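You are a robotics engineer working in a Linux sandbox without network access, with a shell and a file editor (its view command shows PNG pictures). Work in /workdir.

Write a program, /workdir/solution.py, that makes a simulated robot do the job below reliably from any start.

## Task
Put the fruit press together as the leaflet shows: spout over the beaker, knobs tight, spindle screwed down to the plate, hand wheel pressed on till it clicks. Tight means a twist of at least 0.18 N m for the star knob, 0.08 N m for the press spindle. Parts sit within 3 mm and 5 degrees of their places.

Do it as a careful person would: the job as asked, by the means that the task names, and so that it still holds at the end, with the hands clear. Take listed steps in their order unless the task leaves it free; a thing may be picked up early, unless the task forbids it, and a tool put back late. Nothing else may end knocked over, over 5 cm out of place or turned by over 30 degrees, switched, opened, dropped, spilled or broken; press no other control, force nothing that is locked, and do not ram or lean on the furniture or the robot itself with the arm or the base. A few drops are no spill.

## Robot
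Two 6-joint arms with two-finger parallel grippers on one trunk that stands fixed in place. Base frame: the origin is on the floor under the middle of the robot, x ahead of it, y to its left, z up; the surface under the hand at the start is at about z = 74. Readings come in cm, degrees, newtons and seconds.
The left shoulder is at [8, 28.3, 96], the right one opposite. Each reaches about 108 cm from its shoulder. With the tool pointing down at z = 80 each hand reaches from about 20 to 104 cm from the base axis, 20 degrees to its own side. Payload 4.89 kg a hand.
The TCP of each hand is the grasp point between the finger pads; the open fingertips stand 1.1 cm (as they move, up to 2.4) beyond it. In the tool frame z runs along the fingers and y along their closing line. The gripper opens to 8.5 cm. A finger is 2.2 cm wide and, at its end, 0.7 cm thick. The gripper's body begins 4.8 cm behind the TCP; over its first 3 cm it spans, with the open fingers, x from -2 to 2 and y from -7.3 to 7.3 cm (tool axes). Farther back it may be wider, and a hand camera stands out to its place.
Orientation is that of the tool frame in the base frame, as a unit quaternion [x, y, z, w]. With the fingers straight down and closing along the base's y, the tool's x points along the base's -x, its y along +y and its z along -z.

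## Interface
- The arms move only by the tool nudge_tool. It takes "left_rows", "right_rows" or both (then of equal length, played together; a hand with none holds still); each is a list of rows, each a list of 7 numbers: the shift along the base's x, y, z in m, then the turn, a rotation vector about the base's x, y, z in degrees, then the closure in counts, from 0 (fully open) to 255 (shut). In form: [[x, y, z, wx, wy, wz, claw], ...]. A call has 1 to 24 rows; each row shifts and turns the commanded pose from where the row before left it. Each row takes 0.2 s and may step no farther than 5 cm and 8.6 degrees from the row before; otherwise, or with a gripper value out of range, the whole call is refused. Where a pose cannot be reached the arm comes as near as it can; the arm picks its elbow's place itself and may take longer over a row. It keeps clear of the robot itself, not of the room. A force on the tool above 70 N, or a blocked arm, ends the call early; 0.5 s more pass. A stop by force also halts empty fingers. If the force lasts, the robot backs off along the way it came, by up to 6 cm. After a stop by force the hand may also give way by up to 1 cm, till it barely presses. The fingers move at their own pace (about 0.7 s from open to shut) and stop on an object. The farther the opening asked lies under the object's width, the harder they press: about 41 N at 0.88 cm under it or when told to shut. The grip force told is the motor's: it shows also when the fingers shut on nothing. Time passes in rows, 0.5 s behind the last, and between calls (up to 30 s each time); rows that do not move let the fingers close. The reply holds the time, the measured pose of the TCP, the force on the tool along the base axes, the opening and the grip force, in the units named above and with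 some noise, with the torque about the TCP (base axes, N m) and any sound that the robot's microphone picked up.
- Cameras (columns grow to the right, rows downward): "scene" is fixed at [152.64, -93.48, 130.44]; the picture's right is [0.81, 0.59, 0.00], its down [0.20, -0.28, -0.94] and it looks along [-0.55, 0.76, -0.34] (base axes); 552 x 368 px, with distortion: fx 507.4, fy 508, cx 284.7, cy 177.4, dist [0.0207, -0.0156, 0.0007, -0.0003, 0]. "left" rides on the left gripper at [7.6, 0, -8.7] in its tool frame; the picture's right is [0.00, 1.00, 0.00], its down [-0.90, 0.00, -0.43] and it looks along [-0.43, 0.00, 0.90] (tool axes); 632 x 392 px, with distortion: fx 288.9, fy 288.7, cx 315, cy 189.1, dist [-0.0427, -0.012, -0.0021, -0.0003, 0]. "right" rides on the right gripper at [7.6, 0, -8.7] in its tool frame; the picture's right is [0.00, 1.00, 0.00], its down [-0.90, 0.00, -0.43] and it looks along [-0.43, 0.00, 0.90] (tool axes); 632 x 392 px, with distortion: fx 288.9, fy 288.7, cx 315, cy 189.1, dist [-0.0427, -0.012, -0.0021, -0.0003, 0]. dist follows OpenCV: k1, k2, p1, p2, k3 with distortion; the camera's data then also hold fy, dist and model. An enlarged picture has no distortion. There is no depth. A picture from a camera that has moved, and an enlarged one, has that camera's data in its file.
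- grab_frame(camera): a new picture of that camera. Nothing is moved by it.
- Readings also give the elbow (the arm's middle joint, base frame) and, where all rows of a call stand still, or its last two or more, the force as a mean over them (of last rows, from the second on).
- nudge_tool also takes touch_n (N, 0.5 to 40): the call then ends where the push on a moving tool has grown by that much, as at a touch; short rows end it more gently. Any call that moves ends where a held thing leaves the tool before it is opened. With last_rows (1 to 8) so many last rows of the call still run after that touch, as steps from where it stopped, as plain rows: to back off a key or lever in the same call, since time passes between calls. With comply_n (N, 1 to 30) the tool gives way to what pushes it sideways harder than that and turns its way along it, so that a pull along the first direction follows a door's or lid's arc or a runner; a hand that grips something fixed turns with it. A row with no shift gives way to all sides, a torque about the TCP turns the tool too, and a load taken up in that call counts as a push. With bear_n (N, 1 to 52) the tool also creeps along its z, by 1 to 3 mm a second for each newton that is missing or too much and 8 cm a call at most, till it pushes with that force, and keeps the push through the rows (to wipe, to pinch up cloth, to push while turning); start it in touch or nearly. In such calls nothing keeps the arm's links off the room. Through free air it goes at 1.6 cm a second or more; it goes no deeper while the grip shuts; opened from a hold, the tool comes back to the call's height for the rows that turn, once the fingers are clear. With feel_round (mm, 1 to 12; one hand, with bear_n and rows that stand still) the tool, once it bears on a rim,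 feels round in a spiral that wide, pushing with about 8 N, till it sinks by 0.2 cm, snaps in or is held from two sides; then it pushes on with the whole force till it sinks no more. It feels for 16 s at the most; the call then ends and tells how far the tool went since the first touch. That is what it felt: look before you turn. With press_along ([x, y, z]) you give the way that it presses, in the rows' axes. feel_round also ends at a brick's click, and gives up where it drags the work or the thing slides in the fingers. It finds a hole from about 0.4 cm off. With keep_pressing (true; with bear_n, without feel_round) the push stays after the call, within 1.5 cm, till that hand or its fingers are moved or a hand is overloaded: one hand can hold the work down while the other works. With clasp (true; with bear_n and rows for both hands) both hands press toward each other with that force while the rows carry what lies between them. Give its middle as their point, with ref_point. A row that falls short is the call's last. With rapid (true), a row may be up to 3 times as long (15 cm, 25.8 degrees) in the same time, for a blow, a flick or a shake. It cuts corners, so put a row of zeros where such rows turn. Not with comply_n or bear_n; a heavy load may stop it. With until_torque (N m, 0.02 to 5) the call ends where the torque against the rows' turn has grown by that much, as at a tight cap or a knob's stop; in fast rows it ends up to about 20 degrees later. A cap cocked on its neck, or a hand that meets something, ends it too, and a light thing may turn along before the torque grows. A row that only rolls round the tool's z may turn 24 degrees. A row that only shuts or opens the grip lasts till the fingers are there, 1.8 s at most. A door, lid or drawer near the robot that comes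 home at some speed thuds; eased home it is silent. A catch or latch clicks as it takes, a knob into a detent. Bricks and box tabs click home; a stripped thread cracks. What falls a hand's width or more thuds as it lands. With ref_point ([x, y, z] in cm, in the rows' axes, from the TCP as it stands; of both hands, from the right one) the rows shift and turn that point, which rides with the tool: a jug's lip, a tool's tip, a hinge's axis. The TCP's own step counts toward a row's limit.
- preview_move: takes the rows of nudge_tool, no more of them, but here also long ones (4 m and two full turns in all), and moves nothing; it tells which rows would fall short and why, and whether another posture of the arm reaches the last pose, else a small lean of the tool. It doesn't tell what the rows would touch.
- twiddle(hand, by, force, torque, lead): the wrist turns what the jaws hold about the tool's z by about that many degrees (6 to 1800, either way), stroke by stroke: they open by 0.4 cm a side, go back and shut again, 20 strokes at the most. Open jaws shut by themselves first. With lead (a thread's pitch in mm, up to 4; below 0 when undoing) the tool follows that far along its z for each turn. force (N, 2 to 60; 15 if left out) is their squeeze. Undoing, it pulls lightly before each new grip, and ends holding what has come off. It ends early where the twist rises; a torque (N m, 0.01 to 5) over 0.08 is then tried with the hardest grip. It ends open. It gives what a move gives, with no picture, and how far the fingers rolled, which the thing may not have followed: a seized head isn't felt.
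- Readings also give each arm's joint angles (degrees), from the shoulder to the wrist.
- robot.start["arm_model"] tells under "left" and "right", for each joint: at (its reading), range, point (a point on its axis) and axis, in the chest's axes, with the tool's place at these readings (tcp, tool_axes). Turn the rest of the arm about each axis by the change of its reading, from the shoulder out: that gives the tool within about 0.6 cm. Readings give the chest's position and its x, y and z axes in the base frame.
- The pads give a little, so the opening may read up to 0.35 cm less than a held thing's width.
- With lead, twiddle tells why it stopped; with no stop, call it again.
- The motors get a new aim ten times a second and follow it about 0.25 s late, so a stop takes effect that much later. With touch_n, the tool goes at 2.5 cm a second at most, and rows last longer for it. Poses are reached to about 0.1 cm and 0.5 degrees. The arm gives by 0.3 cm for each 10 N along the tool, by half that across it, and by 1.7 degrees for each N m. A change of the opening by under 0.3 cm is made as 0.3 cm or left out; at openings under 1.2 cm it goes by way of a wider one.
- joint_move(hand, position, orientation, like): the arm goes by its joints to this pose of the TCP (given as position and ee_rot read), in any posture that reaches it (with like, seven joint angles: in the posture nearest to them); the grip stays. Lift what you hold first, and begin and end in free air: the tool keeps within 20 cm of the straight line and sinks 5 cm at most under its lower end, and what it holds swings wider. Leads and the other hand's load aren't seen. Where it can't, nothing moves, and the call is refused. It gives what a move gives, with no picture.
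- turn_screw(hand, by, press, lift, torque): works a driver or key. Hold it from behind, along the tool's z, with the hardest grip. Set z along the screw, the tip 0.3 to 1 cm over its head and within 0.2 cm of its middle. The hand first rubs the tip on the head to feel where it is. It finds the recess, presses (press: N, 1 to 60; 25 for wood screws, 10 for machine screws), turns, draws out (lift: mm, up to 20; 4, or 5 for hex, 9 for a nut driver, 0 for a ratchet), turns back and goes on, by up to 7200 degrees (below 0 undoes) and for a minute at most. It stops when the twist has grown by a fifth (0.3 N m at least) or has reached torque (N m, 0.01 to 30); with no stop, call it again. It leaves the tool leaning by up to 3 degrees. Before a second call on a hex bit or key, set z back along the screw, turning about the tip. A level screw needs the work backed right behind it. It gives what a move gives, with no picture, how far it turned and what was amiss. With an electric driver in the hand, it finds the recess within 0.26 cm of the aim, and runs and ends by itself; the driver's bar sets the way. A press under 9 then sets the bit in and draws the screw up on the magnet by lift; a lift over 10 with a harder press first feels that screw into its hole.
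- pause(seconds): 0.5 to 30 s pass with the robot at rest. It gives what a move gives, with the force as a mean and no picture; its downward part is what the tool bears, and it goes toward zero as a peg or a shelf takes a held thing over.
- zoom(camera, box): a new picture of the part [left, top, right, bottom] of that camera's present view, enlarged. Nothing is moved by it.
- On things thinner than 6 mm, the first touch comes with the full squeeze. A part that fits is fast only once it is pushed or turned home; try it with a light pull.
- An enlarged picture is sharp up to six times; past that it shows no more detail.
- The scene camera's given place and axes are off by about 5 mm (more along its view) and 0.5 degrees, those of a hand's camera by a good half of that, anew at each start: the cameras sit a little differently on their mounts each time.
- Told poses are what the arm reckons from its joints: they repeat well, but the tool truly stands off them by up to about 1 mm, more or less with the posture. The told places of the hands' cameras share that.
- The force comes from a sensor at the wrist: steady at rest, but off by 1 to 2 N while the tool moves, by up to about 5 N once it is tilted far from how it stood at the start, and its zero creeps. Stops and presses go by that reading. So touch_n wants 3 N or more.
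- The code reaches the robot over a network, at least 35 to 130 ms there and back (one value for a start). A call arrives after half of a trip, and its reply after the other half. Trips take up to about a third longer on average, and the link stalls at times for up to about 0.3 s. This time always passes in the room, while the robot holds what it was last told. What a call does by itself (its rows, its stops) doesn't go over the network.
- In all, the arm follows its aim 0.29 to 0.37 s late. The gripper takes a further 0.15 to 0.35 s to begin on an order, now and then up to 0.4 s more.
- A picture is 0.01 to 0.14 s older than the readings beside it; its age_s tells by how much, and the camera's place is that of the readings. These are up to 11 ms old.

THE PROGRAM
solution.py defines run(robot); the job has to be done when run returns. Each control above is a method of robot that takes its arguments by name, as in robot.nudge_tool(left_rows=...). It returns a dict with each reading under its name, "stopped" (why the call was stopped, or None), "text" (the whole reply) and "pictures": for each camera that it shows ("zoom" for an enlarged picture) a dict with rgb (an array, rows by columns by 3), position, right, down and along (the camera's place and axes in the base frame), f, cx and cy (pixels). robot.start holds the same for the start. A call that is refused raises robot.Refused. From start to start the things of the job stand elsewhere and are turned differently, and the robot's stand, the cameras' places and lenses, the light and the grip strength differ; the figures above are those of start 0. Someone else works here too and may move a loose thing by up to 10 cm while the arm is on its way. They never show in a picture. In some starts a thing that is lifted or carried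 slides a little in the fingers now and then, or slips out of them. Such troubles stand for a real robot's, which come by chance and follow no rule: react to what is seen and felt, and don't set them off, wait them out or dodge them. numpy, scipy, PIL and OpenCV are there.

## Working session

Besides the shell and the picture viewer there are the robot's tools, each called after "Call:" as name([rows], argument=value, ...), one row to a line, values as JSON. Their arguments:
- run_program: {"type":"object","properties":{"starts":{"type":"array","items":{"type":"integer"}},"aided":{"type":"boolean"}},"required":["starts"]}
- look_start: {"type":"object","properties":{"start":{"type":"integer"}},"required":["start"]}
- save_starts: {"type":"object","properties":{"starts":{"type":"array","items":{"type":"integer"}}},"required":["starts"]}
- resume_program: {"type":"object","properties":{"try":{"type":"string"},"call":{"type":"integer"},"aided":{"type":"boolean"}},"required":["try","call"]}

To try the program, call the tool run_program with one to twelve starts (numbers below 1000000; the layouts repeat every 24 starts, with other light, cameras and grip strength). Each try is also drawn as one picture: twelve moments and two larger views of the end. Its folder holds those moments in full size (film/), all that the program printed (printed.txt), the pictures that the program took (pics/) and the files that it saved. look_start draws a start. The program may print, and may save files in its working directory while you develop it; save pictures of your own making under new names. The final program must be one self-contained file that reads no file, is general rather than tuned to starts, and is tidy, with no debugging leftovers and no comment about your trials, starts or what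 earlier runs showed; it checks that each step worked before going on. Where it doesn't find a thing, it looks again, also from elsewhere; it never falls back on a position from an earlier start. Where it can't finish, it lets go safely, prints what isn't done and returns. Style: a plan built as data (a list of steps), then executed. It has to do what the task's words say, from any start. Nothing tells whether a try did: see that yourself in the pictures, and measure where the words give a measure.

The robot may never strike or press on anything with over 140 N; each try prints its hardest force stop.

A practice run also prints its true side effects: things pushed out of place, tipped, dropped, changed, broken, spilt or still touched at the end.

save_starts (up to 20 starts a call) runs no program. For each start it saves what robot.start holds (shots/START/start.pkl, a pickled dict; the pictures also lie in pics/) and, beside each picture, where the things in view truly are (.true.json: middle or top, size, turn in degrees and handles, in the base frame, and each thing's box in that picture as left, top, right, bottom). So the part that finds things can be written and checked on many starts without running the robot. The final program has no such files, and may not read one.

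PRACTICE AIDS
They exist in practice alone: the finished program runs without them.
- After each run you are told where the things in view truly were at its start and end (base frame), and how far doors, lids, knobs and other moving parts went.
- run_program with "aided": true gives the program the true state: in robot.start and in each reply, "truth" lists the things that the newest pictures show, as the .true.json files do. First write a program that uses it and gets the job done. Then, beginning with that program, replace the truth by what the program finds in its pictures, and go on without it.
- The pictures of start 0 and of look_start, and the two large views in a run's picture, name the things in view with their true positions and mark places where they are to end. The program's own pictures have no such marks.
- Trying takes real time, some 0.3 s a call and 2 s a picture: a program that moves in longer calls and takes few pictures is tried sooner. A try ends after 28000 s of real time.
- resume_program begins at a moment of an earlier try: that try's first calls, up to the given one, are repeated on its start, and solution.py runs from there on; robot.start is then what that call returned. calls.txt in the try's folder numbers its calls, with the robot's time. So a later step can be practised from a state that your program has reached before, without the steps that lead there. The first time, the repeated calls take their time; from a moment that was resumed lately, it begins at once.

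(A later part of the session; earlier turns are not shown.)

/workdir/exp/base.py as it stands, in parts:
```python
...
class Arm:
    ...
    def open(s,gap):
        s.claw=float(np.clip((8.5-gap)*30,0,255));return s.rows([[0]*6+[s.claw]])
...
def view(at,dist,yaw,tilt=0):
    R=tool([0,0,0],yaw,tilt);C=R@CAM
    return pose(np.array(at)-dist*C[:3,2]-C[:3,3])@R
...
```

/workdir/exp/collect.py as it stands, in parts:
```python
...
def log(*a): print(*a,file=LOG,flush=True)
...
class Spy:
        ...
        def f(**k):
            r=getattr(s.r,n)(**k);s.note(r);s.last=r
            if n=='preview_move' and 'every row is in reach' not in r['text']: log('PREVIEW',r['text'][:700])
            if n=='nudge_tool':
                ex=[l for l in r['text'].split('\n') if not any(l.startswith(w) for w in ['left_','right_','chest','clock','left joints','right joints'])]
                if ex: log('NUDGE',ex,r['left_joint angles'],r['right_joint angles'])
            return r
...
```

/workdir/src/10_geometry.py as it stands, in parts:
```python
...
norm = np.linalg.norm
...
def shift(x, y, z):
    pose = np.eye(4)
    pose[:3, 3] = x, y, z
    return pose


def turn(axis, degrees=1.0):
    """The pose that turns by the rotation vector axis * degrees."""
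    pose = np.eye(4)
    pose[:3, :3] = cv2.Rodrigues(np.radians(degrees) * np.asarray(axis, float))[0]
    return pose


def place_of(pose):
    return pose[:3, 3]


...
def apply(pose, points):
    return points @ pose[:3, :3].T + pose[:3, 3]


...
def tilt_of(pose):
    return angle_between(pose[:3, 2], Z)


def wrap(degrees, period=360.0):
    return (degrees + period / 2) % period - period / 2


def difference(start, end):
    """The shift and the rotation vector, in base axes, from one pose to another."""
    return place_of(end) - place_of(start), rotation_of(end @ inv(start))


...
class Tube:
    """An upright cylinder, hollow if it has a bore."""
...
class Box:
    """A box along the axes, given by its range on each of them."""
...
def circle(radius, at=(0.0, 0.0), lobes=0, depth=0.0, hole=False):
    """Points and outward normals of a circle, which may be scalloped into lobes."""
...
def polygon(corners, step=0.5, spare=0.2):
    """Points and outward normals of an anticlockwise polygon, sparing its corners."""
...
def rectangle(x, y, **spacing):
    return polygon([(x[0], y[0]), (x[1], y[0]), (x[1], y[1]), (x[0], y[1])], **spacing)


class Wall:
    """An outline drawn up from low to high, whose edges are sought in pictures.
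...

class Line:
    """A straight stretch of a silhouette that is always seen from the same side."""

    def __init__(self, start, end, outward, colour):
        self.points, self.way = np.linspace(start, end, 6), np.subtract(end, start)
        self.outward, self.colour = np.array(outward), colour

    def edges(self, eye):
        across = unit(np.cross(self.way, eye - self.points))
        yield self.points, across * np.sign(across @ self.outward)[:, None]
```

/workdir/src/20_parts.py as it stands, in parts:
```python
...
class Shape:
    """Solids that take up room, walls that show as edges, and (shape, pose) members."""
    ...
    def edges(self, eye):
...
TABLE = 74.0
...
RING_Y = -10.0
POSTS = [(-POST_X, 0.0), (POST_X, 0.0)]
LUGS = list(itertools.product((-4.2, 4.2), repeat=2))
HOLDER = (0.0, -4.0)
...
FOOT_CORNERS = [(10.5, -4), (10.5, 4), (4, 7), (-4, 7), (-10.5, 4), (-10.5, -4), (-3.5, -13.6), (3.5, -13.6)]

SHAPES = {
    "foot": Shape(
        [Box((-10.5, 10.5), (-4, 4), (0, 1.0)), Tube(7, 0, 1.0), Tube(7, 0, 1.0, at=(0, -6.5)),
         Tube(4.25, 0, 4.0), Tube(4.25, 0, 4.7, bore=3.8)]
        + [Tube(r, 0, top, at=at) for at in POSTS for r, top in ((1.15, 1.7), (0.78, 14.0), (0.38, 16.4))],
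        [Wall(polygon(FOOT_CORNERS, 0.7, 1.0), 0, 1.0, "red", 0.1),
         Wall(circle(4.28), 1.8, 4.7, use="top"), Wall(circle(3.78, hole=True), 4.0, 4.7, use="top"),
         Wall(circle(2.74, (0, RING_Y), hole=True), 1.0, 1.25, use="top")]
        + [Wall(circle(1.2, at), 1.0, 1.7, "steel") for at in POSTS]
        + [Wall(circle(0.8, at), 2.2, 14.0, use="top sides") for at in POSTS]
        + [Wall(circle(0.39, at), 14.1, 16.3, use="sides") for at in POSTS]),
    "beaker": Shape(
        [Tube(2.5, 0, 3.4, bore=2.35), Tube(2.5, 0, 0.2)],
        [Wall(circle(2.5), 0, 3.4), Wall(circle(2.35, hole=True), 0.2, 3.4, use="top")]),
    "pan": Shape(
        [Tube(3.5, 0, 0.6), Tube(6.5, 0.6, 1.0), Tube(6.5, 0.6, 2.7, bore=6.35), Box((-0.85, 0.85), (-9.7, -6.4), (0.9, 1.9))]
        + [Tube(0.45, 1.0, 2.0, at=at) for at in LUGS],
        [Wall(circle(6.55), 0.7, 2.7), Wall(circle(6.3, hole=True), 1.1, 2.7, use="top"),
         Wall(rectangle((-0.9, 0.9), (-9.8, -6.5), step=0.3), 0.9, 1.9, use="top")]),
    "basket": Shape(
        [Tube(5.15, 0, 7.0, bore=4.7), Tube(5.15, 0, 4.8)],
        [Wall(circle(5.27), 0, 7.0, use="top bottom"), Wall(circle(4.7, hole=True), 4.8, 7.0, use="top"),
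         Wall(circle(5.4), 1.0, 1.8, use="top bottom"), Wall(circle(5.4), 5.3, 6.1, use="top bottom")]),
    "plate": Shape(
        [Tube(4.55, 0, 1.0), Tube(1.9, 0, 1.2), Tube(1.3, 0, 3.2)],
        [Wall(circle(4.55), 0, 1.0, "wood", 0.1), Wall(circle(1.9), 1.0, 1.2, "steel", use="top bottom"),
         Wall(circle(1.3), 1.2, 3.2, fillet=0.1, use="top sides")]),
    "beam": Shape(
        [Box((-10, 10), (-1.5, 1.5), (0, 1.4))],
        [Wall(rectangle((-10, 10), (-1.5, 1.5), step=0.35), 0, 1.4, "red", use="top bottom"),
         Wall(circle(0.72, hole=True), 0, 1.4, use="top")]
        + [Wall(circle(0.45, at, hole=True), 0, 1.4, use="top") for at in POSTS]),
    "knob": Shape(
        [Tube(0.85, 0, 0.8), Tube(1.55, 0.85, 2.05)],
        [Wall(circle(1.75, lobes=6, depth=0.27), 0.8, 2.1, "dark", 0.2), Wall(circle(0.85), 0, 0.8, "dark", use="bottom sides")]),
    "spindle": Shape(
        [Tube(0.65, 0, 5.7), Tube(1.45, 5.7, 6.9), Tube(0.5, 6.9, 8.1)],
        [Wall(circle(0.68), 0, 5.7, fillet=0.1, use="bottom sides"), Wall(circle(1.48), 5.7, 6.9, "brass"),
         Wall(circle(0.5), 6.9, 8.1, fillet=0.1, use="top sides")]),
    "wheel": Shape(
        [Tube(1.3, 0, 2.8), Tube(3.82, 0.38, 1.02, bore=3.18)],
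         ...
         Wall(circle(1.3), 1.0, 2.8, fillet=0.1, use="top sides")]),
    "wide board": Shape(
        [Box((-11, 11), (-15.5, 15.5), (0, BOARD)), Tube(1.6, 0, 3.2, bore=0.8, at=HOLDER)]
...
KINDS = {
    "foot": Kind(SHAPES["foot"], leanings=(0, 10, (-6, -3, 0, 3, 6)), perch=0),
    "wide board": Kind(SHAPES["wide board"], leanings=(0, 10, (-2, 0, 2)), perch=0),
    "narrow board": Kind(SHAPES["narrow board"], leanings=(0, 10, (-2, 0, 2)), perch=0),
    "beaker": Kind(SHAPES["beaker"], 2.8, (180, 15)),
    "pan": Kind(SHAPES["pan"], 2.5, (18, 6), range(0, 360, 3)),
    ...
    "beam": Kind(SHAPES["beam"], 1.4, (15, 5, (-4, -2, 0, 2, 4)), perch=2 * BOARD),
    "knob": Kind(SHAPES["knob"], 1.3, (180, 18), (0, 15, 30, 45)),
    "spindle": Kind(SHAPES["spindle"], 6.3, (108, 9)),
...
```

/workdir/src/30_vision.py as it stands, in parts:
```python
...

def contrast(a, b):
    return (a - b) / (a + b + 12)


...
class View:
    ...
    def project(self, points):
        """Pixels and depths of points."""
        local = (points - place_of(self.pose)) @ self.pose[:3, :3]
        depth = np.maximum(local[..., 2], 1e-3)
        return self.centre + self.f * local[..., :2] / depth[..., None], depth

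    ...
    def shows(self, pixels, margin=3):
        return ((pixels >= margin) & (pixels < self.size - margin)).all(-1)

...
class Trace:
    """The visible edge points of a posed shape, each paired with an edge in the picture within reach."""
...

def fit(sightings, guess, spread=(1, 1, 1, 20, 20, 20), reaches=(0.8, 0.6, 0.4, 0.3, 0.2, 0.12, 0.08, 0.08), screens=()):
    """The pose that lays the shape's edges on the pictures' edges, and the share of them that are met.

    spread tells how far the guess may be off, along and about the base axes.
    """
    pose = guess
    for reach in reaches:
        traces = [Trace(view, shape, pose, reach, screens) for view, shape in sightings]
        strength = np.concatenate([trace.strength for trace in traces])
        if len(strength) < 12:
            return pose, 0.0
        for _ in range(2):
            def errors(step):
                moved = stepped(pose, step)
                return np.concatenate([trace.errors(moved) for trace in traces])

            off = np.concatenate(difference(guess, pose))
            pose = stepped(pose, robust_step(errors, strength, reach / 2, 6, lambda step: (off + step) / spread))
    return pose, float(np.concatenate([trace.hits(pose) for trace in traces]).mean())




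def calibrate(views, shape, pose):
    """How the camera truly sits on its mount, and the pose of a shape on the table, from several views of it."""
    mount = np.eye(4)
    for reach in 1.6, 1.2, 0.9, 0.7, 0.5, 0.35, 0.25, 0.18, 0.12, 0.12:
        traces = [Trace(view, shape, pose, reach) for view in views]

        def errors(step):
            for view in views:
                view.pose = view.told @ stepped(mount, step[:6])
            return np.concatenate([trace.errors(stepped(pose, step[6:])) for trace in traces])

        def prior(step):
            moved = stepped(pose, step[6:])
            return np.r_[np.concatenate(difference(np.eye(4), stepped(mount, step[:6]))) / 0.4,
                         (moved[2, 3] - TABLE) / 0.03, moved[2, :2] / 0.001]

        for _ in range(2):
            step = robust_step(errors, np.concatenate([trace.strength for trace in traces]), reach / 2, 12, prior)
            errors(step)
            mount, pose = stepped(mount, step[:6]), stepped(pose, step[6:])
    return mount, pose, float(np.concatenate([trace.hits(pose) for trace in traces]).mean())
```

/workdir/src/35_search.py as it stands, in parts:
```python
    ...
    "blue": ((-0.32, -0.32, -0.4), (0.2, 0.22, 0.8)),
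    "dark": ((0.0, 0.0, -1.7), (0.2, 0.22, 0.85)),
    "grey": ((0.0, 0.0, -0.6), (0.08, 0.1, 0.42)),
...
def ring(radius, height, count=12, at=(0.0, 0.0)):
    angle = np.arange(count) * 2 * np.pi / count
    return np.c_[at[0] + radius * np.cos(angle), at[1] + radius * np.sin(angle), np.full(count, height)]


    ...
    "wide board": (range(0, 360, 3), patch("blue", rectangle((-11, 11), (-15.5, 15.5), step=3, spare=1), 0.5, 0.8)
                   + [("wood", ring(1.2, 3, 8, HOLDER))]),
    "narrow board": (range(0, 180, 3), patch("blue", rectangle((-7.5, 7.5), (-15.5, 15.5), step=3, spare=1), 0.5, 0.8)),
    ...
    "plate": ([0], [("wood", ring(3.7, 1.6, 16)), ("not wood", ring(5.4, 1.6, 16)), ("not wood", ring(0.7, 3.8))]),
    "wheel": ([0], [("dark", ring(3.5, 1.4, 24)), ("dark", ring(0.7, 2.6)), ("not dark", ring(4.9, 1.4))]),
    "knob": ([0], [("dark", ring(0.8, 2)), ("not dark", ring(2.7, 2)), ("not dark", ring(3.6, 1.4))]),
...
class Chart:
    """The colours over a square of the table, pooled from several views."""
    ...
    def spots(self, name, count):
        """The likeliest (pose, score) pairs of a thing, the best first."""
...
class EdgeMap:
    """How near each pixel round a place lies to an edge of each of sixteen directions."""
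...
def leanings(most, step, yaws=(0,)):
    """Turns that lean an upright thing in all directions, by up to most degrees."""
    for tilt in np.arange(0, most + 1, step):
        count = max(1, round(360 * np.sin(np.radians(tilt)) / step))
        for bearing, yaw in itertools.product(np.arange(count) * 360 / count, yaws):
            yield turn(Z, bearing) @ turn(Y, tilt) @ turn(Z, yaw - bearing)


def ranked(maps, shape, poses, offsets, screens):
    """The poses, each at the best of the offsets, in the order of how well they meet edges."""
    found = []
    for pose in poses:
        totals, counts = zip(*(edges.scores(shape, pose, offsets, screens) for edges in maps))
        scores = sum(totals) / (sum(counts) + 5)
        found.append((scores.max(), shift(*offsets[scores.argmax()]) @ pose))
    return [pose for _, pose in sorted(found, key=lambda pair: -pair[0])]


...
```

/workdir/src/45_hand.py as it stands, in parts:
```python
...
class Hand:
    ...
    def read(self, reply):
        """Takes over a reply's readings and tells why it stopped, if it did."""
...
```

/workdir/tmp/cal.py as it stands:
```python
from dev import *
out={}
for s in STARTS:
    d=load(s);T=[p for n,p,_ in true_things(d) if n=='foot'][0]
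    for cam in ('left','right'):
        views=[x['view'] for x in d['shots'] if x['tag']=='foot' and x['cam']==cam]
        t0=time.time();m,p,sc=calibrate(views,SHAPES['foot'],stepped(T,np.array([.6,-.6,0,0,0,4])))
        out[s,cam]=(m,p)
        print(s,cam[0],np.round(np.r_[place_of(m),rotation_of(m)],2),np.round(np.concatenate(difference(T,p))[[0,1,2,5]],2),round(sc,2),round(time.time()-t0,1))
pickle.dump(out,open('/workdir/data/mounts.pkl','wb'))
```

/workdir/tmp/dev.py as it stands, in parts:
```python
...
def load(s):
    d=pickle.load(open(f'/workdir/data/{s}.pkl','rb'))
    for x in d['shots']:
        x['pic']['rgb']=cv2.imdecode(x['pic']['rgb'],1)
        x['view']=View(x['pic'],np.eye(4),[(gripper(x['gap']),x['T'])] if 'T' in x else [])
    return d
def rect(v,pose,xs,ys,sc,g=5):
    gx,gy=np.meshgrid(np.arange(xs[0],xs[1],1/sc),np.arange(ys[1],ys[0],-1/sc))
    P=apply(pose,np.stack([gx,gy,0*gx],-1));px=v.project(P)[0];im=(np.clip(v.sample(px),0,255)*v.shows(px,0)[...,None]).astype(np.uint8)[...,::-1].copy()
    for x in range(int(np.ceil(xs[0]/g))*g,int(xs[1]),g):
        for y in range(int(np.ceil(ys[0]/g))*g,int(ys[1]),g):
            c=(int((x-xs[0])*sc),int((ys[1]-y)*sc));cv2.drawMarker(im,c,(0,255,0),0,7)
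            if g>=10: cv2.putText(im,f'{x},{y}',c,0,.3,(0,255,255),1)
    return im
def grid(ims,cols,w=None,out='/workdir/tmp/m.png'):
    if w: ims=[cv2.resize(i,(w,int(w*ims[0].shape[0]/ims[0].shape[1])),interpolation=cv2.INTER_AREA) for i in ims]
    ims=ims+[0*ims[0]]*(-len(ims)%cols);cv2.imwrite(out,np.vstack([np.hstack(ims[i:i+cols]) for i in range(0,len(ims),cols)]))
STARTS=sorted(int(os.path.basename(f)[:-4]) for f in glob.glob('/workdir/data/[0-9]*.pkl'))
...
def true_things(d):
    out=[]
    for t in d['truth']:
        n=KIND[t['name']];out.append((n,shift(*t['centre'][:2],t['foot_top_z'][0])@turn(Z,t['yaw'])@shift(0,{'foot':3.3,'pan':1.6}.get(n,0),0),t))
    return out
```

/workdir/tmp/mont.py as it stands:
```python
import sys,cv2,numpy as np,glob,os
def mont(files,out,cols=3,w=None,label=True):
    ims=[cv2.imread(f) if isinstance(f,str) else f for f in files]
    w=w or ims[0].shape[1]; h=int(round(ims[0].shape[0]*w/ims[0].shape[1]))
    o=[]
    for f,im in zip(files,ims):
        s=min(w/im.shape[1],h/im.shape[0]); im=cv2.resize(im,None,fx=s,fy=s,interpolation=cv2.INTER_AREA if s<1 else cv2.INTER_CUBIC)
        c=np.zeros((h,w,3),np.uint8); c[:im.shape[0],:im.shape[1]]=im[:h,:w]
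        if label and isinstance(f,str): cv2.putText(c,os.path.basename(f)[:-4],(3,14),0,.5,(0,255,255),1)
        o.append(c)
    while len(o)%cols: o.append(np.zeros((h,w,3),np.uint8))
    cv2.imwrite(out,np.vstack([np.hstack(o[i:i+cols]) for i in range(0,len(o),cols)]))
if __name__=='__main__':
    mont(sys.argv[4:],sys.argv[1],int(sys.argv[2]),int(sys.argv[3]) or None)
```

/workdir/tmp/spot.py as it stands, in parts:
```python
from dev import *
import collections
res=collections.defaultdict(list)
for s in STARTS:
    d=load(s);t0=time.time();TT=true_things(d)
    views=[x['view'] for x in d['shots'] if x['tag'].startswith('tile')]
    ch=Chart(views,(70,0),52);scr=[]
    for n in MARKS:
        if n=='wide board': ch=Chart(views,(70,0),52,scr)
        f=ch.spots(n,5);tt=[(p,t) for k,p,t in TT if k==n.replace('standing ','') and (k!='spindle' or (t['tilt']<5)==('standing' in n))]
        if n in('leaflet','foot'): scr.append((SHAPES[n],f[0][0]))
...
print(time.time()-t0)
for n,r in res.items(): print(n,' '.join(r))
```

View /workdir/tmp/m.png

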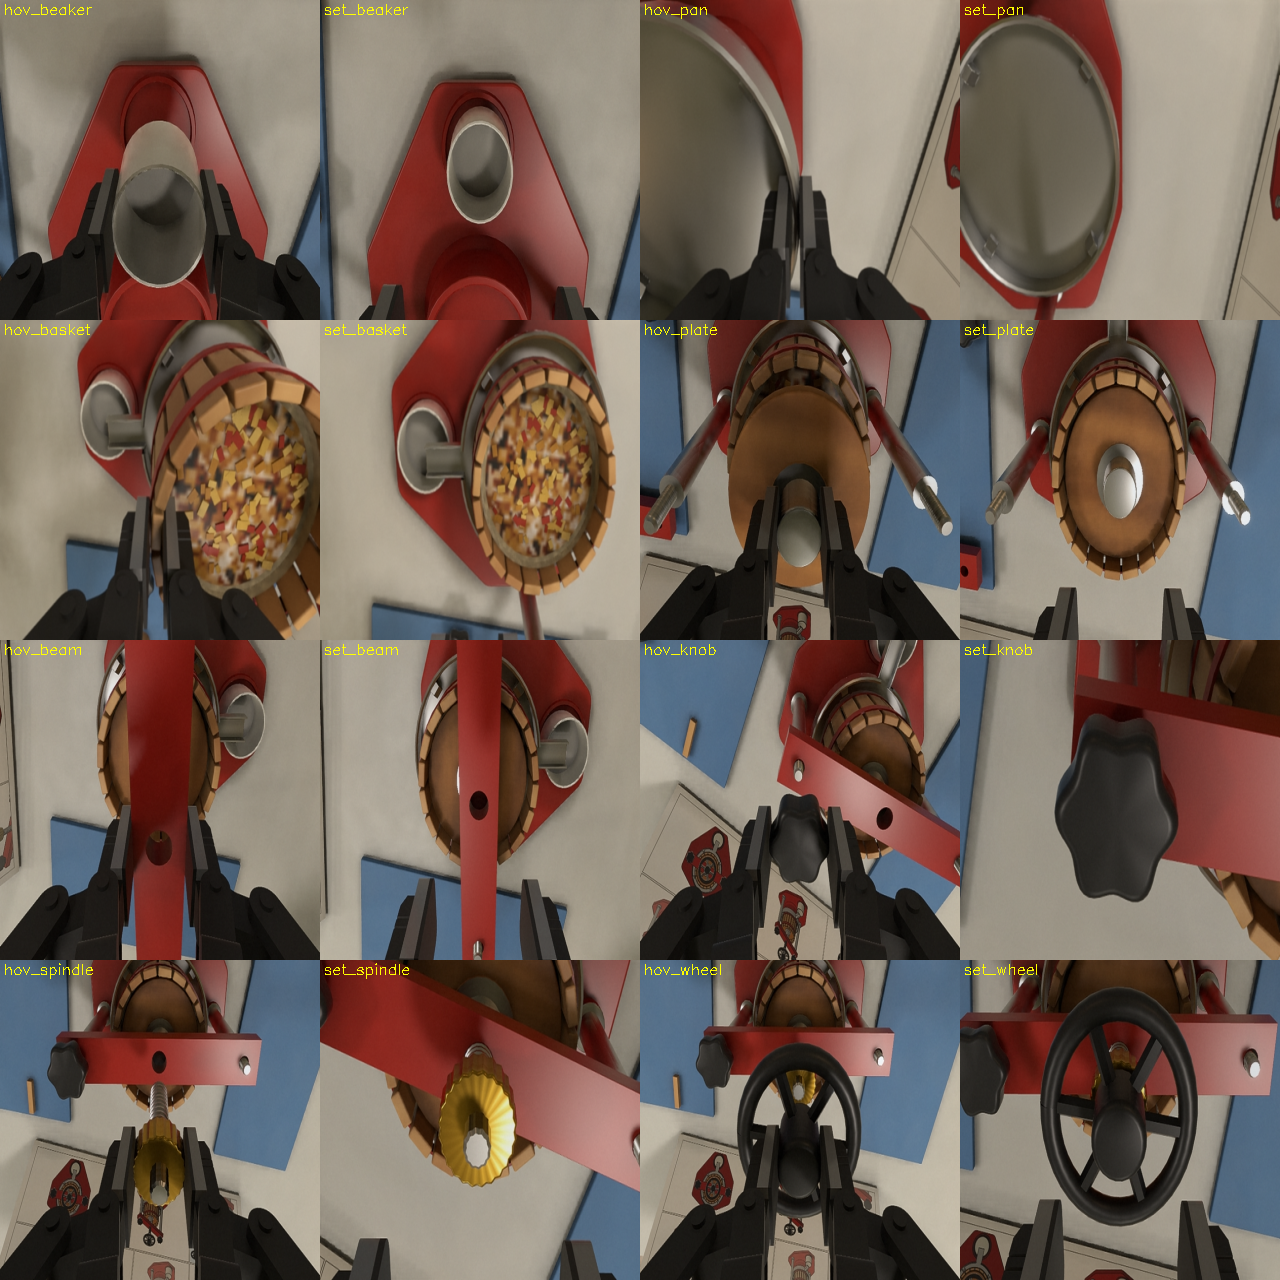

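```bash
cd /workdir; python - <<'E'
import re
p='src/20_parts.py';s=open(p).read()
a=s.index('SHAPES = {');b=s.index('    "wide board": Shape(')
s=s[:a]+'''SHAPES = {
    "foot": Shape(
        [Box((-10.5, 10.5), (-4, 4), (0, 1.0)), Tube(7, 0, 1.0), Tube(7, 0, 1.0, at=(0, -6.5)),
         Tube(4.25, 0, 4.0), Tube(4.25, 0, 4.7, bore=3.8)]
        + [Tube(r, 0, top, at=at) for at in POSTS for r, top in ((1.15, 1.8), (0.78, 14.0), (0.38, 16.4))],
        [Wall(polygon(FOOT_CORNERS, 0.7, 1.0), 0.1, 1.05, "red", 0.15),
         Wall(circle(4.21), 1.8, 4.75, use="top"), Wall(circle(3.8, hole=True), 4.0, 4.6, use="top"),
         Wall(circle(2.76, (0, RING_Y), hole=True), 1.0, 1.22, use="top")]
        + [Wall(circle(1.22, at), 1.0, 1.9, "steel", use="top") for at in POSTS]
        + [Wall(circle(0.8, at), 2.2, 14.0, use="top sides") for at in POSTS]
        + [Wall(circle(0.39, at), 14.1, 16.3, use="sides") for at in POSTS]),
    "beaker": Shape(
        [Tube(2.5, 0, 3.4, bore=2.35), Tube(2.5, 0, 0.2)],
        [Wall(circle(2.5), 0, 3.4, fillet=0.1), Wall(circle(2.32, hole=True), 0.2, 3.4, use="top")]),
    "pan": Shape(
        [Tube(3.5, 0, 0.6), Tube(6.5, 0.6, 1.0), Tube(6.5, 0.6, 2.7, bore=6.35), Box((-0.85, 0.85), (-9.7, -6.4), (0.9, 1.8))]
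        + [Tube(0.45, 1.0, 2.0, at=at) for at in LUGS],
        [Wall(circle(6.59), 0.7, 2.7), Wall(circle(6.28, hole=True), 1.1, 2.7, use="top"),
         Wall(rectangle((-0.9, 0.9), (-9.8, -6.5), step=0.3), 0.9, 1.8, use="top"), Wall(circle(3.6), 0, 0.6, use="bottom")]),
    "basket": Shape(
        [Tube(5.15, 0, 6.95, bore=4.75), Tube(5.15, 0, 4.7)],
        [Wall(circle(5.24), 0, 6.95, use="top bottom"), Wall(circle(4.72, hole=True), 4.8, 6.95, use="top"),
         Wall(circle(5.38), 0.85, 1.85, use="top bottom"), Wall(circle(5.38), 5.2, 6.2, use="top bottom")]),
    "plate": Shape(
        [Tube(4.55, 0, 1.0), Tube(1.9, 0, 1.2), Tube(1.3, 0, 3.2)],
        [Wall(circle(4.55), 0, 1.0, "wood", 0.1), Wall(circle(1.9), 1.0, 1.2, "steel", use="top bottom"),
         Wall(circle(1.29), 1.2, 3.2, fillet=0.1, use="top sides")]),
    "beam": Shape(
        [Box((-10, 10), (-1.5, 1.5), (0, 1.35))],
        [Wall(rectangle((-10.05, 10.05), (-1.53, 1.53), step=0.35), 0, 1.35, "red", use="top bottom"),
         Wall(circle(0.71, hole=True), 0, 1.35, use="top")]
        + [Wall(circle(0.44, at, hole=True), 0, 1.35, use="top") for at in POSTS]),
    "knob": Shape(
        [Tube(0.85, 0, 0.8), Tube(1.55, 0.85, 2.05)],
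        [Wall(circle(1.75, lobes=6, depth=0.27), 0.82, 2.08, "dark", 0.2), Wall(circle(0.85), 0, 0.8, "dark", use="bottom sides")]),
    "spindle": Shape(
        [Tube(0.65, 0, 5.7), Tube(1.45, 5.7, 6.9), Tube(0.5, 6.9, 8.1)],
        [Wall(circle(0.69), 0, 5.7, fillet=0.1, use="bottom sides"), Wall(circle(1.48), 5.72, 6.95, "brass"),
         Wall(circle(0.5), 6.9, 8.12, fillet=0.1, use="top sides")]),
    "wheel": Shape(
        [Tube(1.27, 0, 2.75), Tube(3.82, 0.4, 1.05, bore=3.18)],
        [Wall(circle(3.94), 0.27, 1.18, "dark", 0.45, "top bottom"), Wall(circle(3.03, hole=True), 0.27, 1.18, "dark", 0.45, "top bottom"),
         Wall(circle(1.28), 1.0, 2.76, fillet=0.1, use="top sides")]),
'''+s[b:]
open(p,'w').write(s)
p='src/10_geometry.py';s=open(p).read();s=s[:s.index('class Line:')].rstrip()+'\n\n';open(p,'w').write(s)
E
cd tmp; time python cal.py | awk '{print $NF, $(NF-1)}' | tr '\n' ';'; time python sett.py; grep -n -B1 twiddle ../runs/011_start9/calls.txt | cut -c1-200; grep -i -A1 twid ../runs/010_start9/log.txt | cut -c1-500 | head
```

```text
0.3 0.69;0.3 0.65;0.3 0.49;0.3 0.69;0.3 0.67;0.2 0.66;0.3 0.63;0.3 0.7;0.3 0.74;0.3 0.71;0.3 0.66;0.3 0.72;0.3 0.72;0.3 0.71;0.3 0.71;0.3 0.66;0.3 0.65;0.3 0.75;0.3 0.67;0.3 0.66;0.3 0.73;0.3 0.71;0.3 0.71;0.3 0.68;0.3 0.73;0.3 0.72;0.2 0.72;0.3 0.7;beaker t 1.2 spot [0.16 0.3 ] score [0.64 0.8 ] err med [-0.01 -0.01  0.06] [0.1  0.03 0.06]
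    19 [ 0.16 -0.01  0.13] tilt 14 151.9 yaw 0 sc 0.86
    23 [-0.04 -0.13  0.22] tilt 18 3.6 yaw 0 sc 0.7
pan t 5.1 spot [0.41 0.58] score [0.59 0.78] err med [-0.01  0.09  0.05] [0.06 0.1  0.05]
basket t 0.9 spot [0.39 0.49] score [0.65 0.78] err med [ 0.01  0.08 -0.03] [0.05 0.11 0.03]
plate t 1.9 spot [0.87 0.92] score [0.76 0.84] err med [0.01 0.02 0.02] [0.07 0.05 0.02]
beam t 1.8 spot [0.71 0.83] score [0.74 0.83] err med [0.02 0.03 0.01] [0.12 0.08 0.02]
    4 [0.02 0.01 0.01] tilt 0 5.9 yaw 0.1 sc 0.8
    9 [-0.22 -0.    0.08] tilt 0 5.7 yaw -0.2 sc 0.85
    10 [0.22 0.01 0.  ] tilt 0 5.6 yaw 0.1 sc 0.89
    14 [-0.03  0.16 -0.03] tilt 180 -177.7 yaw -0.0 sc 0.83
    22 [-0.13  0.11  0.05] tilt 10 3.7 yaw -0.1 sc 0.84
    23 [ 0.01 -0.1   0.01] tilt 7 2.7 yaw 0.1 sc 0.74
knob t 1.0 spot [0.48 0.88] score [0.51 0.85] err med [-0.02  0.01  0.04] [0.11 0.06 0.05]
    0 [-0.1   0.04 -0.09] tilt 0 4.3 yaw 0 sc 0.79
    2 [ 0.02 -0.01  0.1 ] tilt 0 3.6 yaw 0 sc 0.67
    10 [-0.12  0.23  0.75] tilt 0 130.1 yaw 0 sc 0.6
    11 [ 0.02 -0.23  0.04] tilt 0 36.1 yaw 0 sc 0.51
    14 [-0.02  0.13 -0.01] tilt 0 2.7 yaw 0 sc 0.87
    17 [0.15 0.06 0.14] tilt 0 2.5 yaw 0 sc 0.75
    19 [ 0.36 -0.07  0.13] tilt 0 29.1 yaw 0 sc 0.59
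    21 [-0.03 -0.16  0.33] tilt 0 34.6 yaw 0 sc 0.58
    22 [ 0.24  0.01 -0.08] tilt 0 41.2 yaw 0 sc 0.6
    23 [ 0.2  -0.14  0.06] tilt 0 31.3 yaw 0 sc 0.62
spindle t 2.2 spot [0.54 0.74] score [0.55 0.69] err med [-0.02 -0.   -0.01] [0.08 0.05 0.03]
wheel t 1.9 spot [0.47 0.61] score [0.62 0.77] err med [-0.01  0.03  0.12] [0.1  0.04 0.12]
    0 [-0.14  0.05 -0.09] tilt 0 3.7 yaw 0 sc 0.69
    9 [-0.16  0.07  0.04] tilt 0 3.6 yaw 0 sc 0.62
118-118 188.4 s nudge_tool
119:119 217.7 s twiddle
--
161-161 281.3 s nudge_tool
162:162 324.4 s twiddle
163-163 324.5 s grab_frame
164:164 373.8 s twiddle
real	0m10.316s
user	0m10.199s
sys	0m0.267s

real	2m18.177s
user	4m0.395s
sys	0m0.678s
```

```bash
cd /workdir; python - <<'E'
p='src/35_search.py';s=open(p).read()
a=s.index('def ranked(')
s=s[:a]+'''def likeliness(found):
    """Ranks (pose, score) pairs: things stand upright more often than not."""
    pose, score = found
    return score * (1 - tilt_of(pose) / 900 + 0.06 * (tilt_of(pose) < 0.5))


def ranked(maps, shape, poses, offsets, screens):
    """The poses, each at the best of the offsets, in the order of how well they meet edges."""
    found = []
    for pose in poses:
        totals, counts = zip(*(edges.scores(shape, pose, offsets, screens) for edges in maps))
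        scores = sum(totals) / (sum(counts) + 5)
        found.append((shift(*offsets[scores.argmax()]) @ pose, scores.max()))
    return [pose for pose, _ in sorted(found, key=likeliness, reverse=True)]


def height_over_table(shape, pose):
    return apply(pose, shape.corners)[:, 2].min() - TABLE


def settle(views, kind, spot, screens=()):
    """The pose of a thing that rests near a spot, however it lies, and how well its edges are met."""
    shape = kind.shape
    maps = [EdgeMap(view, place_of(spot)) for view in views]
    aside = np.arange(-1.5, 1.6, 0.3)
    offsets = np.array(list(itertools.product(aside, aside, np.arange(0, kind.perch + 0.1, 0.4))))
    poses = [spot @ lean @ shift(0, 0, -kind.middle) for lean in leanings(*kind.leanings)]
    poses = ranked(maps, shape, [shift(0, 0, -height_over_table(shape, pose)) @ pose for pose in poses], offsets, screens)
    upright = [pose for pose in poses if tilt_of(pose) < 0.5]
    found = []
    for pose, spread in [(pose, ANY_WAY) for pose in poses[:8]] + [(pose, LEVEL) for pose in upright[:2]]:
        pose = ranked(maps, shape, [pose @ turn(Z, yaw) for yaw in kind.yaws], np.zeros((1, 3)), screens)[0]
        found.append(fit([(view, shape) for view in views], pose, spread, 0.4, screens))
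    return max(found, key=likeliness)

'''
open(p,'w').write(s)
p='src/30_vision.py';s=open(p).read()
s=s.replace('''def fit(sightings, guess, spread=(1, 1, 1, 20, 20, 20), reaches=(0.8, 0.6, 0.4, 0.3, 0.2, 0.12, 0.08, 0.08), screens=()):''','''def fit(sightings, guess, spread, farthest, screens=()):''')
s=s.replace('''    spread tells how far the guess may be off, along and about the base axes.
''','''    spread tells how far the guess may be off, along and about the base axes; farthest, how far away edges are sought.
''')
s=s.replace("for reach in reaches:\n        traces = [Trace(view, shape, pose, reach, screens)","for reach in np.geomspace(farthest, 0.08, 6 + int(4 * farthest)):\n        traces = [Trace(view, shape, pose, reach, screens)")
s=s.replace('''def contrast(a, b):''','''ANY_WAY = (1, 1, 1, 20, 20, 20)
LEVEL = (1, 1, 1, 0.02, 0.02, 20)


def contrast(a, b):''').replace('\n\n\n\n\ndef calibrate','\n\n\ndef calibrate')
open(p,'w').write(s)
p='src/20_parts.py';s=open(p).read()
s=s.replace('1.3, (180, 18), (0, 15, 30, 45))','1.3, (180, 18, (0, 20, 40)), (-10, 0, 10))')
open(p,'w').write(s)
E
cd tmp; time python sett.py knob beaker wheel beam
```

```text
beaker t 1.3 spot [0.16 0.3 ] score [0.62 0.8 ] err med [ 0.01 -0.01  0.06] [0.11 0.03 0.06]
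beam t 1.9 spot [0.71 0.83] score [0.74 0.8 ] err med [ 0.01  0.03 -0.  ] [0.12 0.08 0.01]
    4 [0.02 0.01 0.01] tilt 0 5.9 yaw 0.1 sc 0.8
    14 [-0.03  0.16 -0.03] tilt 180 -177.7 yaw -0.0 sc 0.83
    22 [-0.13  0.11  0.06] tilt 10 3.9 yaw -0.1 sc 0.84
    23 [ 0.01 -0.1   0.01] tilt 7 2.7 yaw 0.1 sc 0.74
knob t 2.2 spot [0.48 0.88] score [0.65 0.85] err med [-0.03  0.01  0.03] [0.08 0.05 0.05]
wheel t 1.9 spot [0.47 0.61] score [0.67 0.77] err med [-0.01  0.02  0.12] [0.1  0.04 0.12]
real	1m16.244s
user	2m13.172s
sys	0m0.526s
```

```bash
cd /workdir/tmp; (python sett.py > sett.out &) ; python - <<'E'
from dev import *
ims=[]
for s in (4,2):
    d=load(s);TT=true_things(d)
    for x in d['shots']:
        if (x['tag'].startswith('tile') or x['tag']=='watch') and x['cam']=='left':
            ims.append(rect(x['view'],shift(0,0,75.5),(50,105),(5,48),7,100))
grid(ims,5)
E
```

```text
(no output)
```

View /workdir/tmp/m.png

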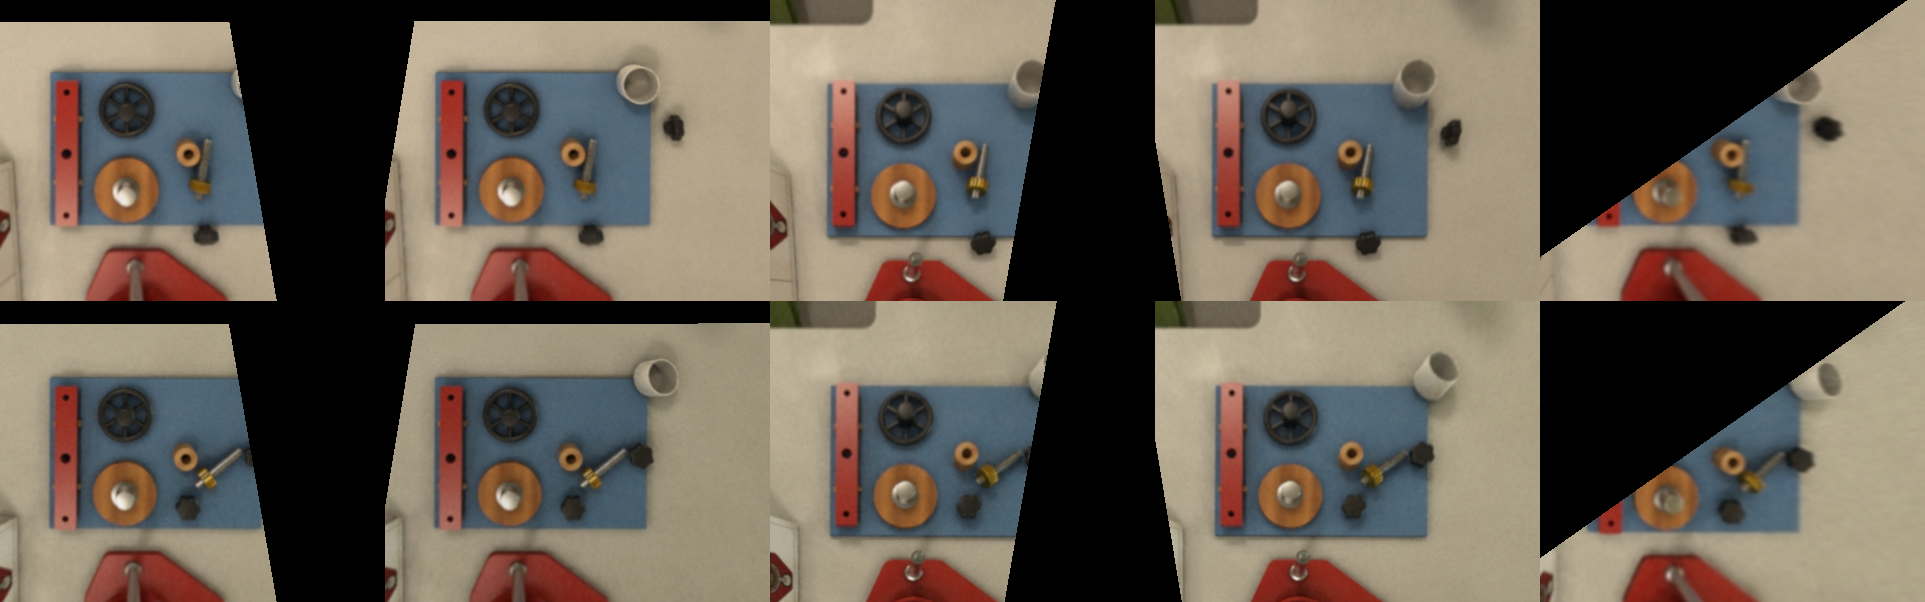

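```bash
cd /workdir/tmp; python - <<'E'
from dev import *
def feats(view):
    light = np.log(view.rgb + 4)
    features = np.dstack([light[..., 0] - light[..., 1], light[..., 1] - light[..., 2], light.max(2)])
    some = features[::4, ::4].reshape(-1, 3)
    white = np.array([0.07, 0.13, np.percentile(some[:, 2], 85)])
    plain = some[(np.abs(some - white) < (0.15, 0.12, 0.4)).all(1)]
    if len(plain) > 200: white[:2] = np.median(plain[:, :2], axis=0)
    return features-white
for s in STARTS:
    d=load(s);TT=true_things(d);p=[q for n,q,_ in TT if n=='wheel'][0];A=[];B=[];C=[]
    for x in d['shots']:
        if x['tag'].startswith('tile'):
            v=x['view'];px=np.array([v.project(apply(p,ring(r,.8,24)))[0] for r in np.arange(2.8,4.3,.1)])
            if not v.shows(px,20).all(): continue
            F=feats(v);f=F[px[...,1].astype(int),px[...,0].astype(int)];A.append(f[f[...,2].argmin(0),np.arange(24)])
            px=v.project(apply(p,ring(.5,2.5,24)))[0];B.append(F[px[...,1].astype(int),px[...,0].astype(int)])
            px=v.project(apply(p,ring(5,0,24)))[0];C.append(F[px[...,1].astype(int),px[...,0].astype(int)])
    print(s,*[np.median(np.concatenate(a),0).round(2) for a in (A,B,C)])
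E
```

```text
0 [-0.02 -0.06 -1.59] [ 0.01 -0.01 -1.28] [-0.28 -0.29 -0.35]
2 [-0.06 -0.11 -1.5 ] [-0.01 -0.03 -1.18] [-0.27 -0.29 -0.5 ]
4 [-0.06 -0.11 -1.53] [ 0.   -0.02 -0.9 ] [-0.28 -0.29 -0.46]
9 [-0.07 -0.12 -1.74] [-0.01 -0.05 -0.97] [-0.3  -0.32 -0.41]
10 [-0.03 -0.04 -1.61] [-0.   -0.02 -1.38] [-0.17 -0.2  -0.24]
11 [-0.03 -0.02 -1.64] [-0.01 -0.04 -1.19] [-0.03 -0.04 -0.22]
13 [-0.01 -0.05 -1.52] [-0.   -0.03 -1.06] [-0.16 -0.17 -0.27]
14 [-0.02 -0.03 -1.55] [-0.01 -0.05 -1.17] [-0.03 -0.06 -0.27]
17 [-0.07 -0.13 -1.59] [-0.   -0.04 -1.15] [-0.3  -0.32 -0.38]
19 [-0.08 -0.13 -1.5 ] [ 0.   -0.03 -1.07] [-0.27 -0.29 -0.42]
20 [-0.06 -0.12 -1.69] [ 0.03  0.01 -1.18] [-0.28 -0.3  -0.59]
21 [-0.03 -0.05 -1.58] [-0.02 -0.06 -1.59] [-0.18 -0.21 -0.3 ]
22 [-0.03 -0.05 -1.5 ] [-0.08 -0.11 -2.11] [-0.13 -0.16 -0.29]
23 [-0.07 -0.12 -1.63] [ 0.01 -0.03 -1.15] [-0.3  -0.32 -0.41]
```

```bash
cd /workdir; python - <<'E'
p='src/35_search.py';s=open(p).read()
s=s.replace('"dark": ((0.0, 0.0, -1.7), (0.2, 0.22, 0.85))','"dark": ((-0.02, -0.04, -1.9), (0.25, 0.3, 1.1))')
s=s.replace('("dark", ring(3.5, 1.4, 24)), ("dark", ring(0.7, 2.6)), ("not dark", ring(4.9, 1.4))','("dark", ring(3.5, 1.4, 24)), ("edge", ring(2.4, 1.4, 25)), ("not dark", ring(4.9, 1.4))')
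s=s.replace('[("wood", ring(1.2, 3, 8, HOLDER))]','[("not blue", ring(1.0, 3, 8, HOLDER))]')
open(p,'w').write(s)
p='src/20_parts.py';s=open(p).read()
s=s.replace('"wide board"], leanings=(0, 10, (-2, 0, 2))','"wide board"], leanings=(0, 10, (-2, 0, 2, 178, 180, 182))')
open(p,'w').write(s)
E
cd tmp; cat > board.py <<'E'
from dev import *
M=pickle.load(open('/workdir/data/mounts.pkl','rb'))
for s in STARTS:
    d=load(s);TT=true_things(d);views=[]
    for x in d['shots']:
        if x['tag'].startswith('tile'): v=x['view'];v.pose=v.told@M[s,x['cam']][0];views.append(v)
    scr=[(SHAPES[k],q) for k,q,_ in TT if k in('foot','leaflet')]
    ch=Chart(views,(70,0),52,scr);o=[]
    for n in ('wide board','narrow board'):
        T=[q for k,q,_ in TT if k==n][0]
        for sp,sc in ch.spots(n,2):
            t0=time.time();p,s2=settle(views,KINDS[n],sp,scr);d_,w=difference(T,p)
            o.append(f"{sc:.2f} {s2:.2f} {norm(d_):.1f} {wrap(w[2],360 if n[0]=='w' else 180):.0f} |")
            if n[0]=='w': o.append('%.2f ||'%fit([(v,SHAPES[n]) for v in views],p@turn(Z,180),LEVEL,.3,scr)[1])
    print(s,*o,round(time.time()-t0,1))
E
python spot.py; python board.py; cat sett.out
```

```text
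8.919357061386108
leaflet 0:56/36y2 2:54/36y-3 4:54/37y2 9:56/36y-3 10:66/39y-1 11:58/35y2 13:64/38y-1 14:57/36y2 17:74/39y0 19:50/38y0 20:61/38y-1 21:67/36y0 22:62/37y1 23:67/38y2
foot 0:47/41y-2 2:46/31y-2 4:49/33y2 9:55/36y2 10:62/40y1 11:49/30y1 13:52/31y0 14:44/31y5 17:58/32y-2 19:52/38y-2 20:53/35y2 21:62/35y-4 22:62/40y0 23:60/38y2
wide board 0:66/46y0 2:51/39y0 4:58/38y0 9:75/42y0 10:74/47y0 11:62/41y0 13:69/38y0 14:84/50y0 17:77/44y0 19:64/39y0 20:72/49y0 21:76/51y0 22:67/43y0 23:69/41y0
narrow board 0:63/57y0 2:57/49y0 4:47/53y6 9:56/58y1 10:65/63y0 11:64/56y0 13:53/54y1 14:61/65y-2 17:67/61y0 19:63/57y0 20:67/60y0 21:68/57y-1 22:68/54y0 23:54/60y1
beam 0:85/58y0 2:66/47y0 4:72/55y0 9:76/56y0 10:94/60y0 11:79/56y0 13:81/55y0 14:76/60y1 17:94/61y0 19:84/58y-2 20:94/59y0 21:86/57y0 22:90/59y0 23:90/57y-1
beaker 0:46/22 2:33/39 4:54/25 9:48/23 10:61/32 11:51/31 13:59/21 14:50/22 17:44/31 19:57/28 20:46/27 21:58/25 22:52/30 23:51/25
pan 0:64/30 2:66/33 4:55/34 9:56/30 10:61/29 11:67/31 13:59/36 14:69/36 17:72/30 19:65/35 20:68/32 21:64/33 22:67/31 23:69/33
basket 0:51/24 2:51/23 4:43/24 9:42/21 10:52/25 11:52/22 13:44/20 14:56/20 17:45/23 19:41/23 20:44/27 21:51/26 22:58/24 23:46/24
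plate 0:91/27 2:74/28 4:81/28 9:94/27 10:96/28 11:96/29 13:96/27 14:96/30 17:95/28 19:96/28 20:87/30 21:96/28 22:95/28 23:96/29
wheel 0:55/18 2:44/24 4:46/19 9:55/19 10:65/20 11:57/19 13:54/16 14:51/21 17:58/17 19:57/19 20:58/21 21:52/22 22:52/26 23:63/19
knob 0:91+88/48 2:79+77/72 4:71+63/84 9:94+93/56 10:92+83/47 11:95+92/47 13:91+89/70 14:94+89/64 17:91+90/46 19:90+88/52 20:83+79/52 21:95+91/51 22:88+85/40 23:94+88/74
spindle 0:-/46 2:46/24 4:61/28 9:-/47 10:-/46 11:69/19 13:47/25 14:70/23 17:67/27 19:47/23 20:83/26 21:59/25 22:67/25 23:-/46
standing spindle 0:55/14 2:-/22 4:-/22 9:72/16 10:69/19 11:-/20 13:-/22 14:-/21 17:-/20 19:-/19 20:-/23 21:-/23 22:-/23 23:61/13
0 0.80 0.71 0.3 0 | 0.40 || 0.46 0.27 50.0 180 | 0.26 || 0.64 0.60 0.3 0 | 0.60 0.60 43.3 0 | 0.6
2 0.69 0.67 0.3 -0 | 0.45 || 0.42 0.28 15.0 -180 | 0.23 || 0.59 0.61 0.2 1 | 0.56 0.60 43.3 6 | 0.6
4 0.66 0.61 0.2 0 | 0.42 || 0.40 0.21 15.0 1 | 0.18 || 0.61 0.59 0.4 -1 | 0.57 0.54 43.3 6 | 0.6
9 0.79 0.71 0.3 -0 | 0.43 || 0.46 0.27 50.1 -1 | 0.27 || 0.65 0.63 0.3 -0 | 0.61 0.59 50.0 1 | 0.6
10 0.75 0.72 0.3 0 | 0.39 || 0.47 0.26 3.8 0 | 0.23 || 0.66 0.61 0.2 -0 | 0.64 0.62 43.1 0 | 0.6
11 0.70 0.73 0.3 -0 | 0.44 || 0.41 0.44 5.7 -88 | 0.19 || 0.64 0.59 0.3 0 | 0.60 0.60 43.1 0 | 0.6
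13 0.75 0.69 0.1 -0 | 0.41 || 0.42 0.25 4.2 180 | 0.21 || 0.64 0.61 0.3 -1 | 0.58 0.58 43.2 1 | 0.6
14 0.84 0.72 0.2 -0 | 0.48 || 0.49 0.33 5.5 -0 | 0.23 || 0.65 0.57 42.2 -2 | 0.61 0.65 0.3 -0 | 0.6
17 0.82 0.68 0.4 0 | 0.41 || 0.46 0.33 49.7 177 | 0.31 || 0.68 0.64 0.3 0 | 0.65 0.57 49.9 3 | 0.6
19 0.72 0.56 0.4 -0 | 0.33 || 0.41 0.19 11.7 -180 | 0.16 || 0.66 0.61 0.3 0 | 0.63 0.52 43.9 0 | 0.6
20 0.84 0.65 0.2 0 | 0.33 || 0.51 0.34 50.3 -0 | 0.28 || 0.68 0.58 49.9 0 | 0.67 0.68 0.4 -0 | 0.6
21 0.81 0.75 0.2 0 | 0.45 || 0.51 0.31 50.4 1 | 0.30 || 0.68 0.65 0.4 -0 | 0.62 0.62 43.7 -1 | 0.6
22 0.74 0.60 0.4 0 | 0.34 || 0.44 0.17 2.3 -180 | 0.15 || 0.70 0.67 0.2 0 | 0.64 0.53 43.4 0 | 0.6
23 0.69 0.60 0.3 0 | 0.32 || 0.41 0.26 5.0 -90 | 0.13 || 0.63 0.49 41.6 1 | 0.61 0.43 48.4 1 | 0.6
beaker t 1.5 spot [0.16 0.3 ] score [0.62 0.8 ] err med [ 0.01 -0.01  0.06] [0.11 0.03 0.06]
pan t 6.6 spot [0.41 0.58] score [0.63 0.79] err med [-0.01  0.09  0.05] [0.06 0.1  0.05]
basket t 1.2 spot [0.39 0.49] score [0.65 0.78] err med [ 0.01  0.09 -0.03] [0.06 0.12 0.03]
plate t 2.5 spot [0.87 0.92] score [0.73 0.84] err med [0.01 0.03 0.02] [0.07 0.05 0.02]
beam t 2.1 spot [0.71 0.83] score [0.74 0.8 ] err med [ 0.01  0.03 -0.  ] [0.12 0.08 0.01]
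    4 [0.02 0.01 0.01] tilt 0 5.9 yaw 0.1 sc 0.8
    14 [-0.03  0.16 -0.03] tilt 180 -177.7 yaw -0.0 sc 0.83
    22 [-0.13  0.11  0.06] tilt 10 3.9 yaw -0.1 sc 0.84
    23 [ 0.01 -0.1   0.01] tilt 7 2.7 yaw 0.1 sc 0.74
knob t 2.6 spot [0.48 0.88] score [0.65 0.85] err med [-0.03  0.01  0.03] [0.08 0.05 0.05]
spindle t 2.7 spot [0.54 0.74] score [0.56 0.69] err med [-0.01 -0.01 -0.01] [0.08 0.05 0.03]
wheel t 2.4 spot [0.47 0.61] score [0.67 0.77] err med [-0.01  0.02  0.12] [0.1  0.04 0.12]
```

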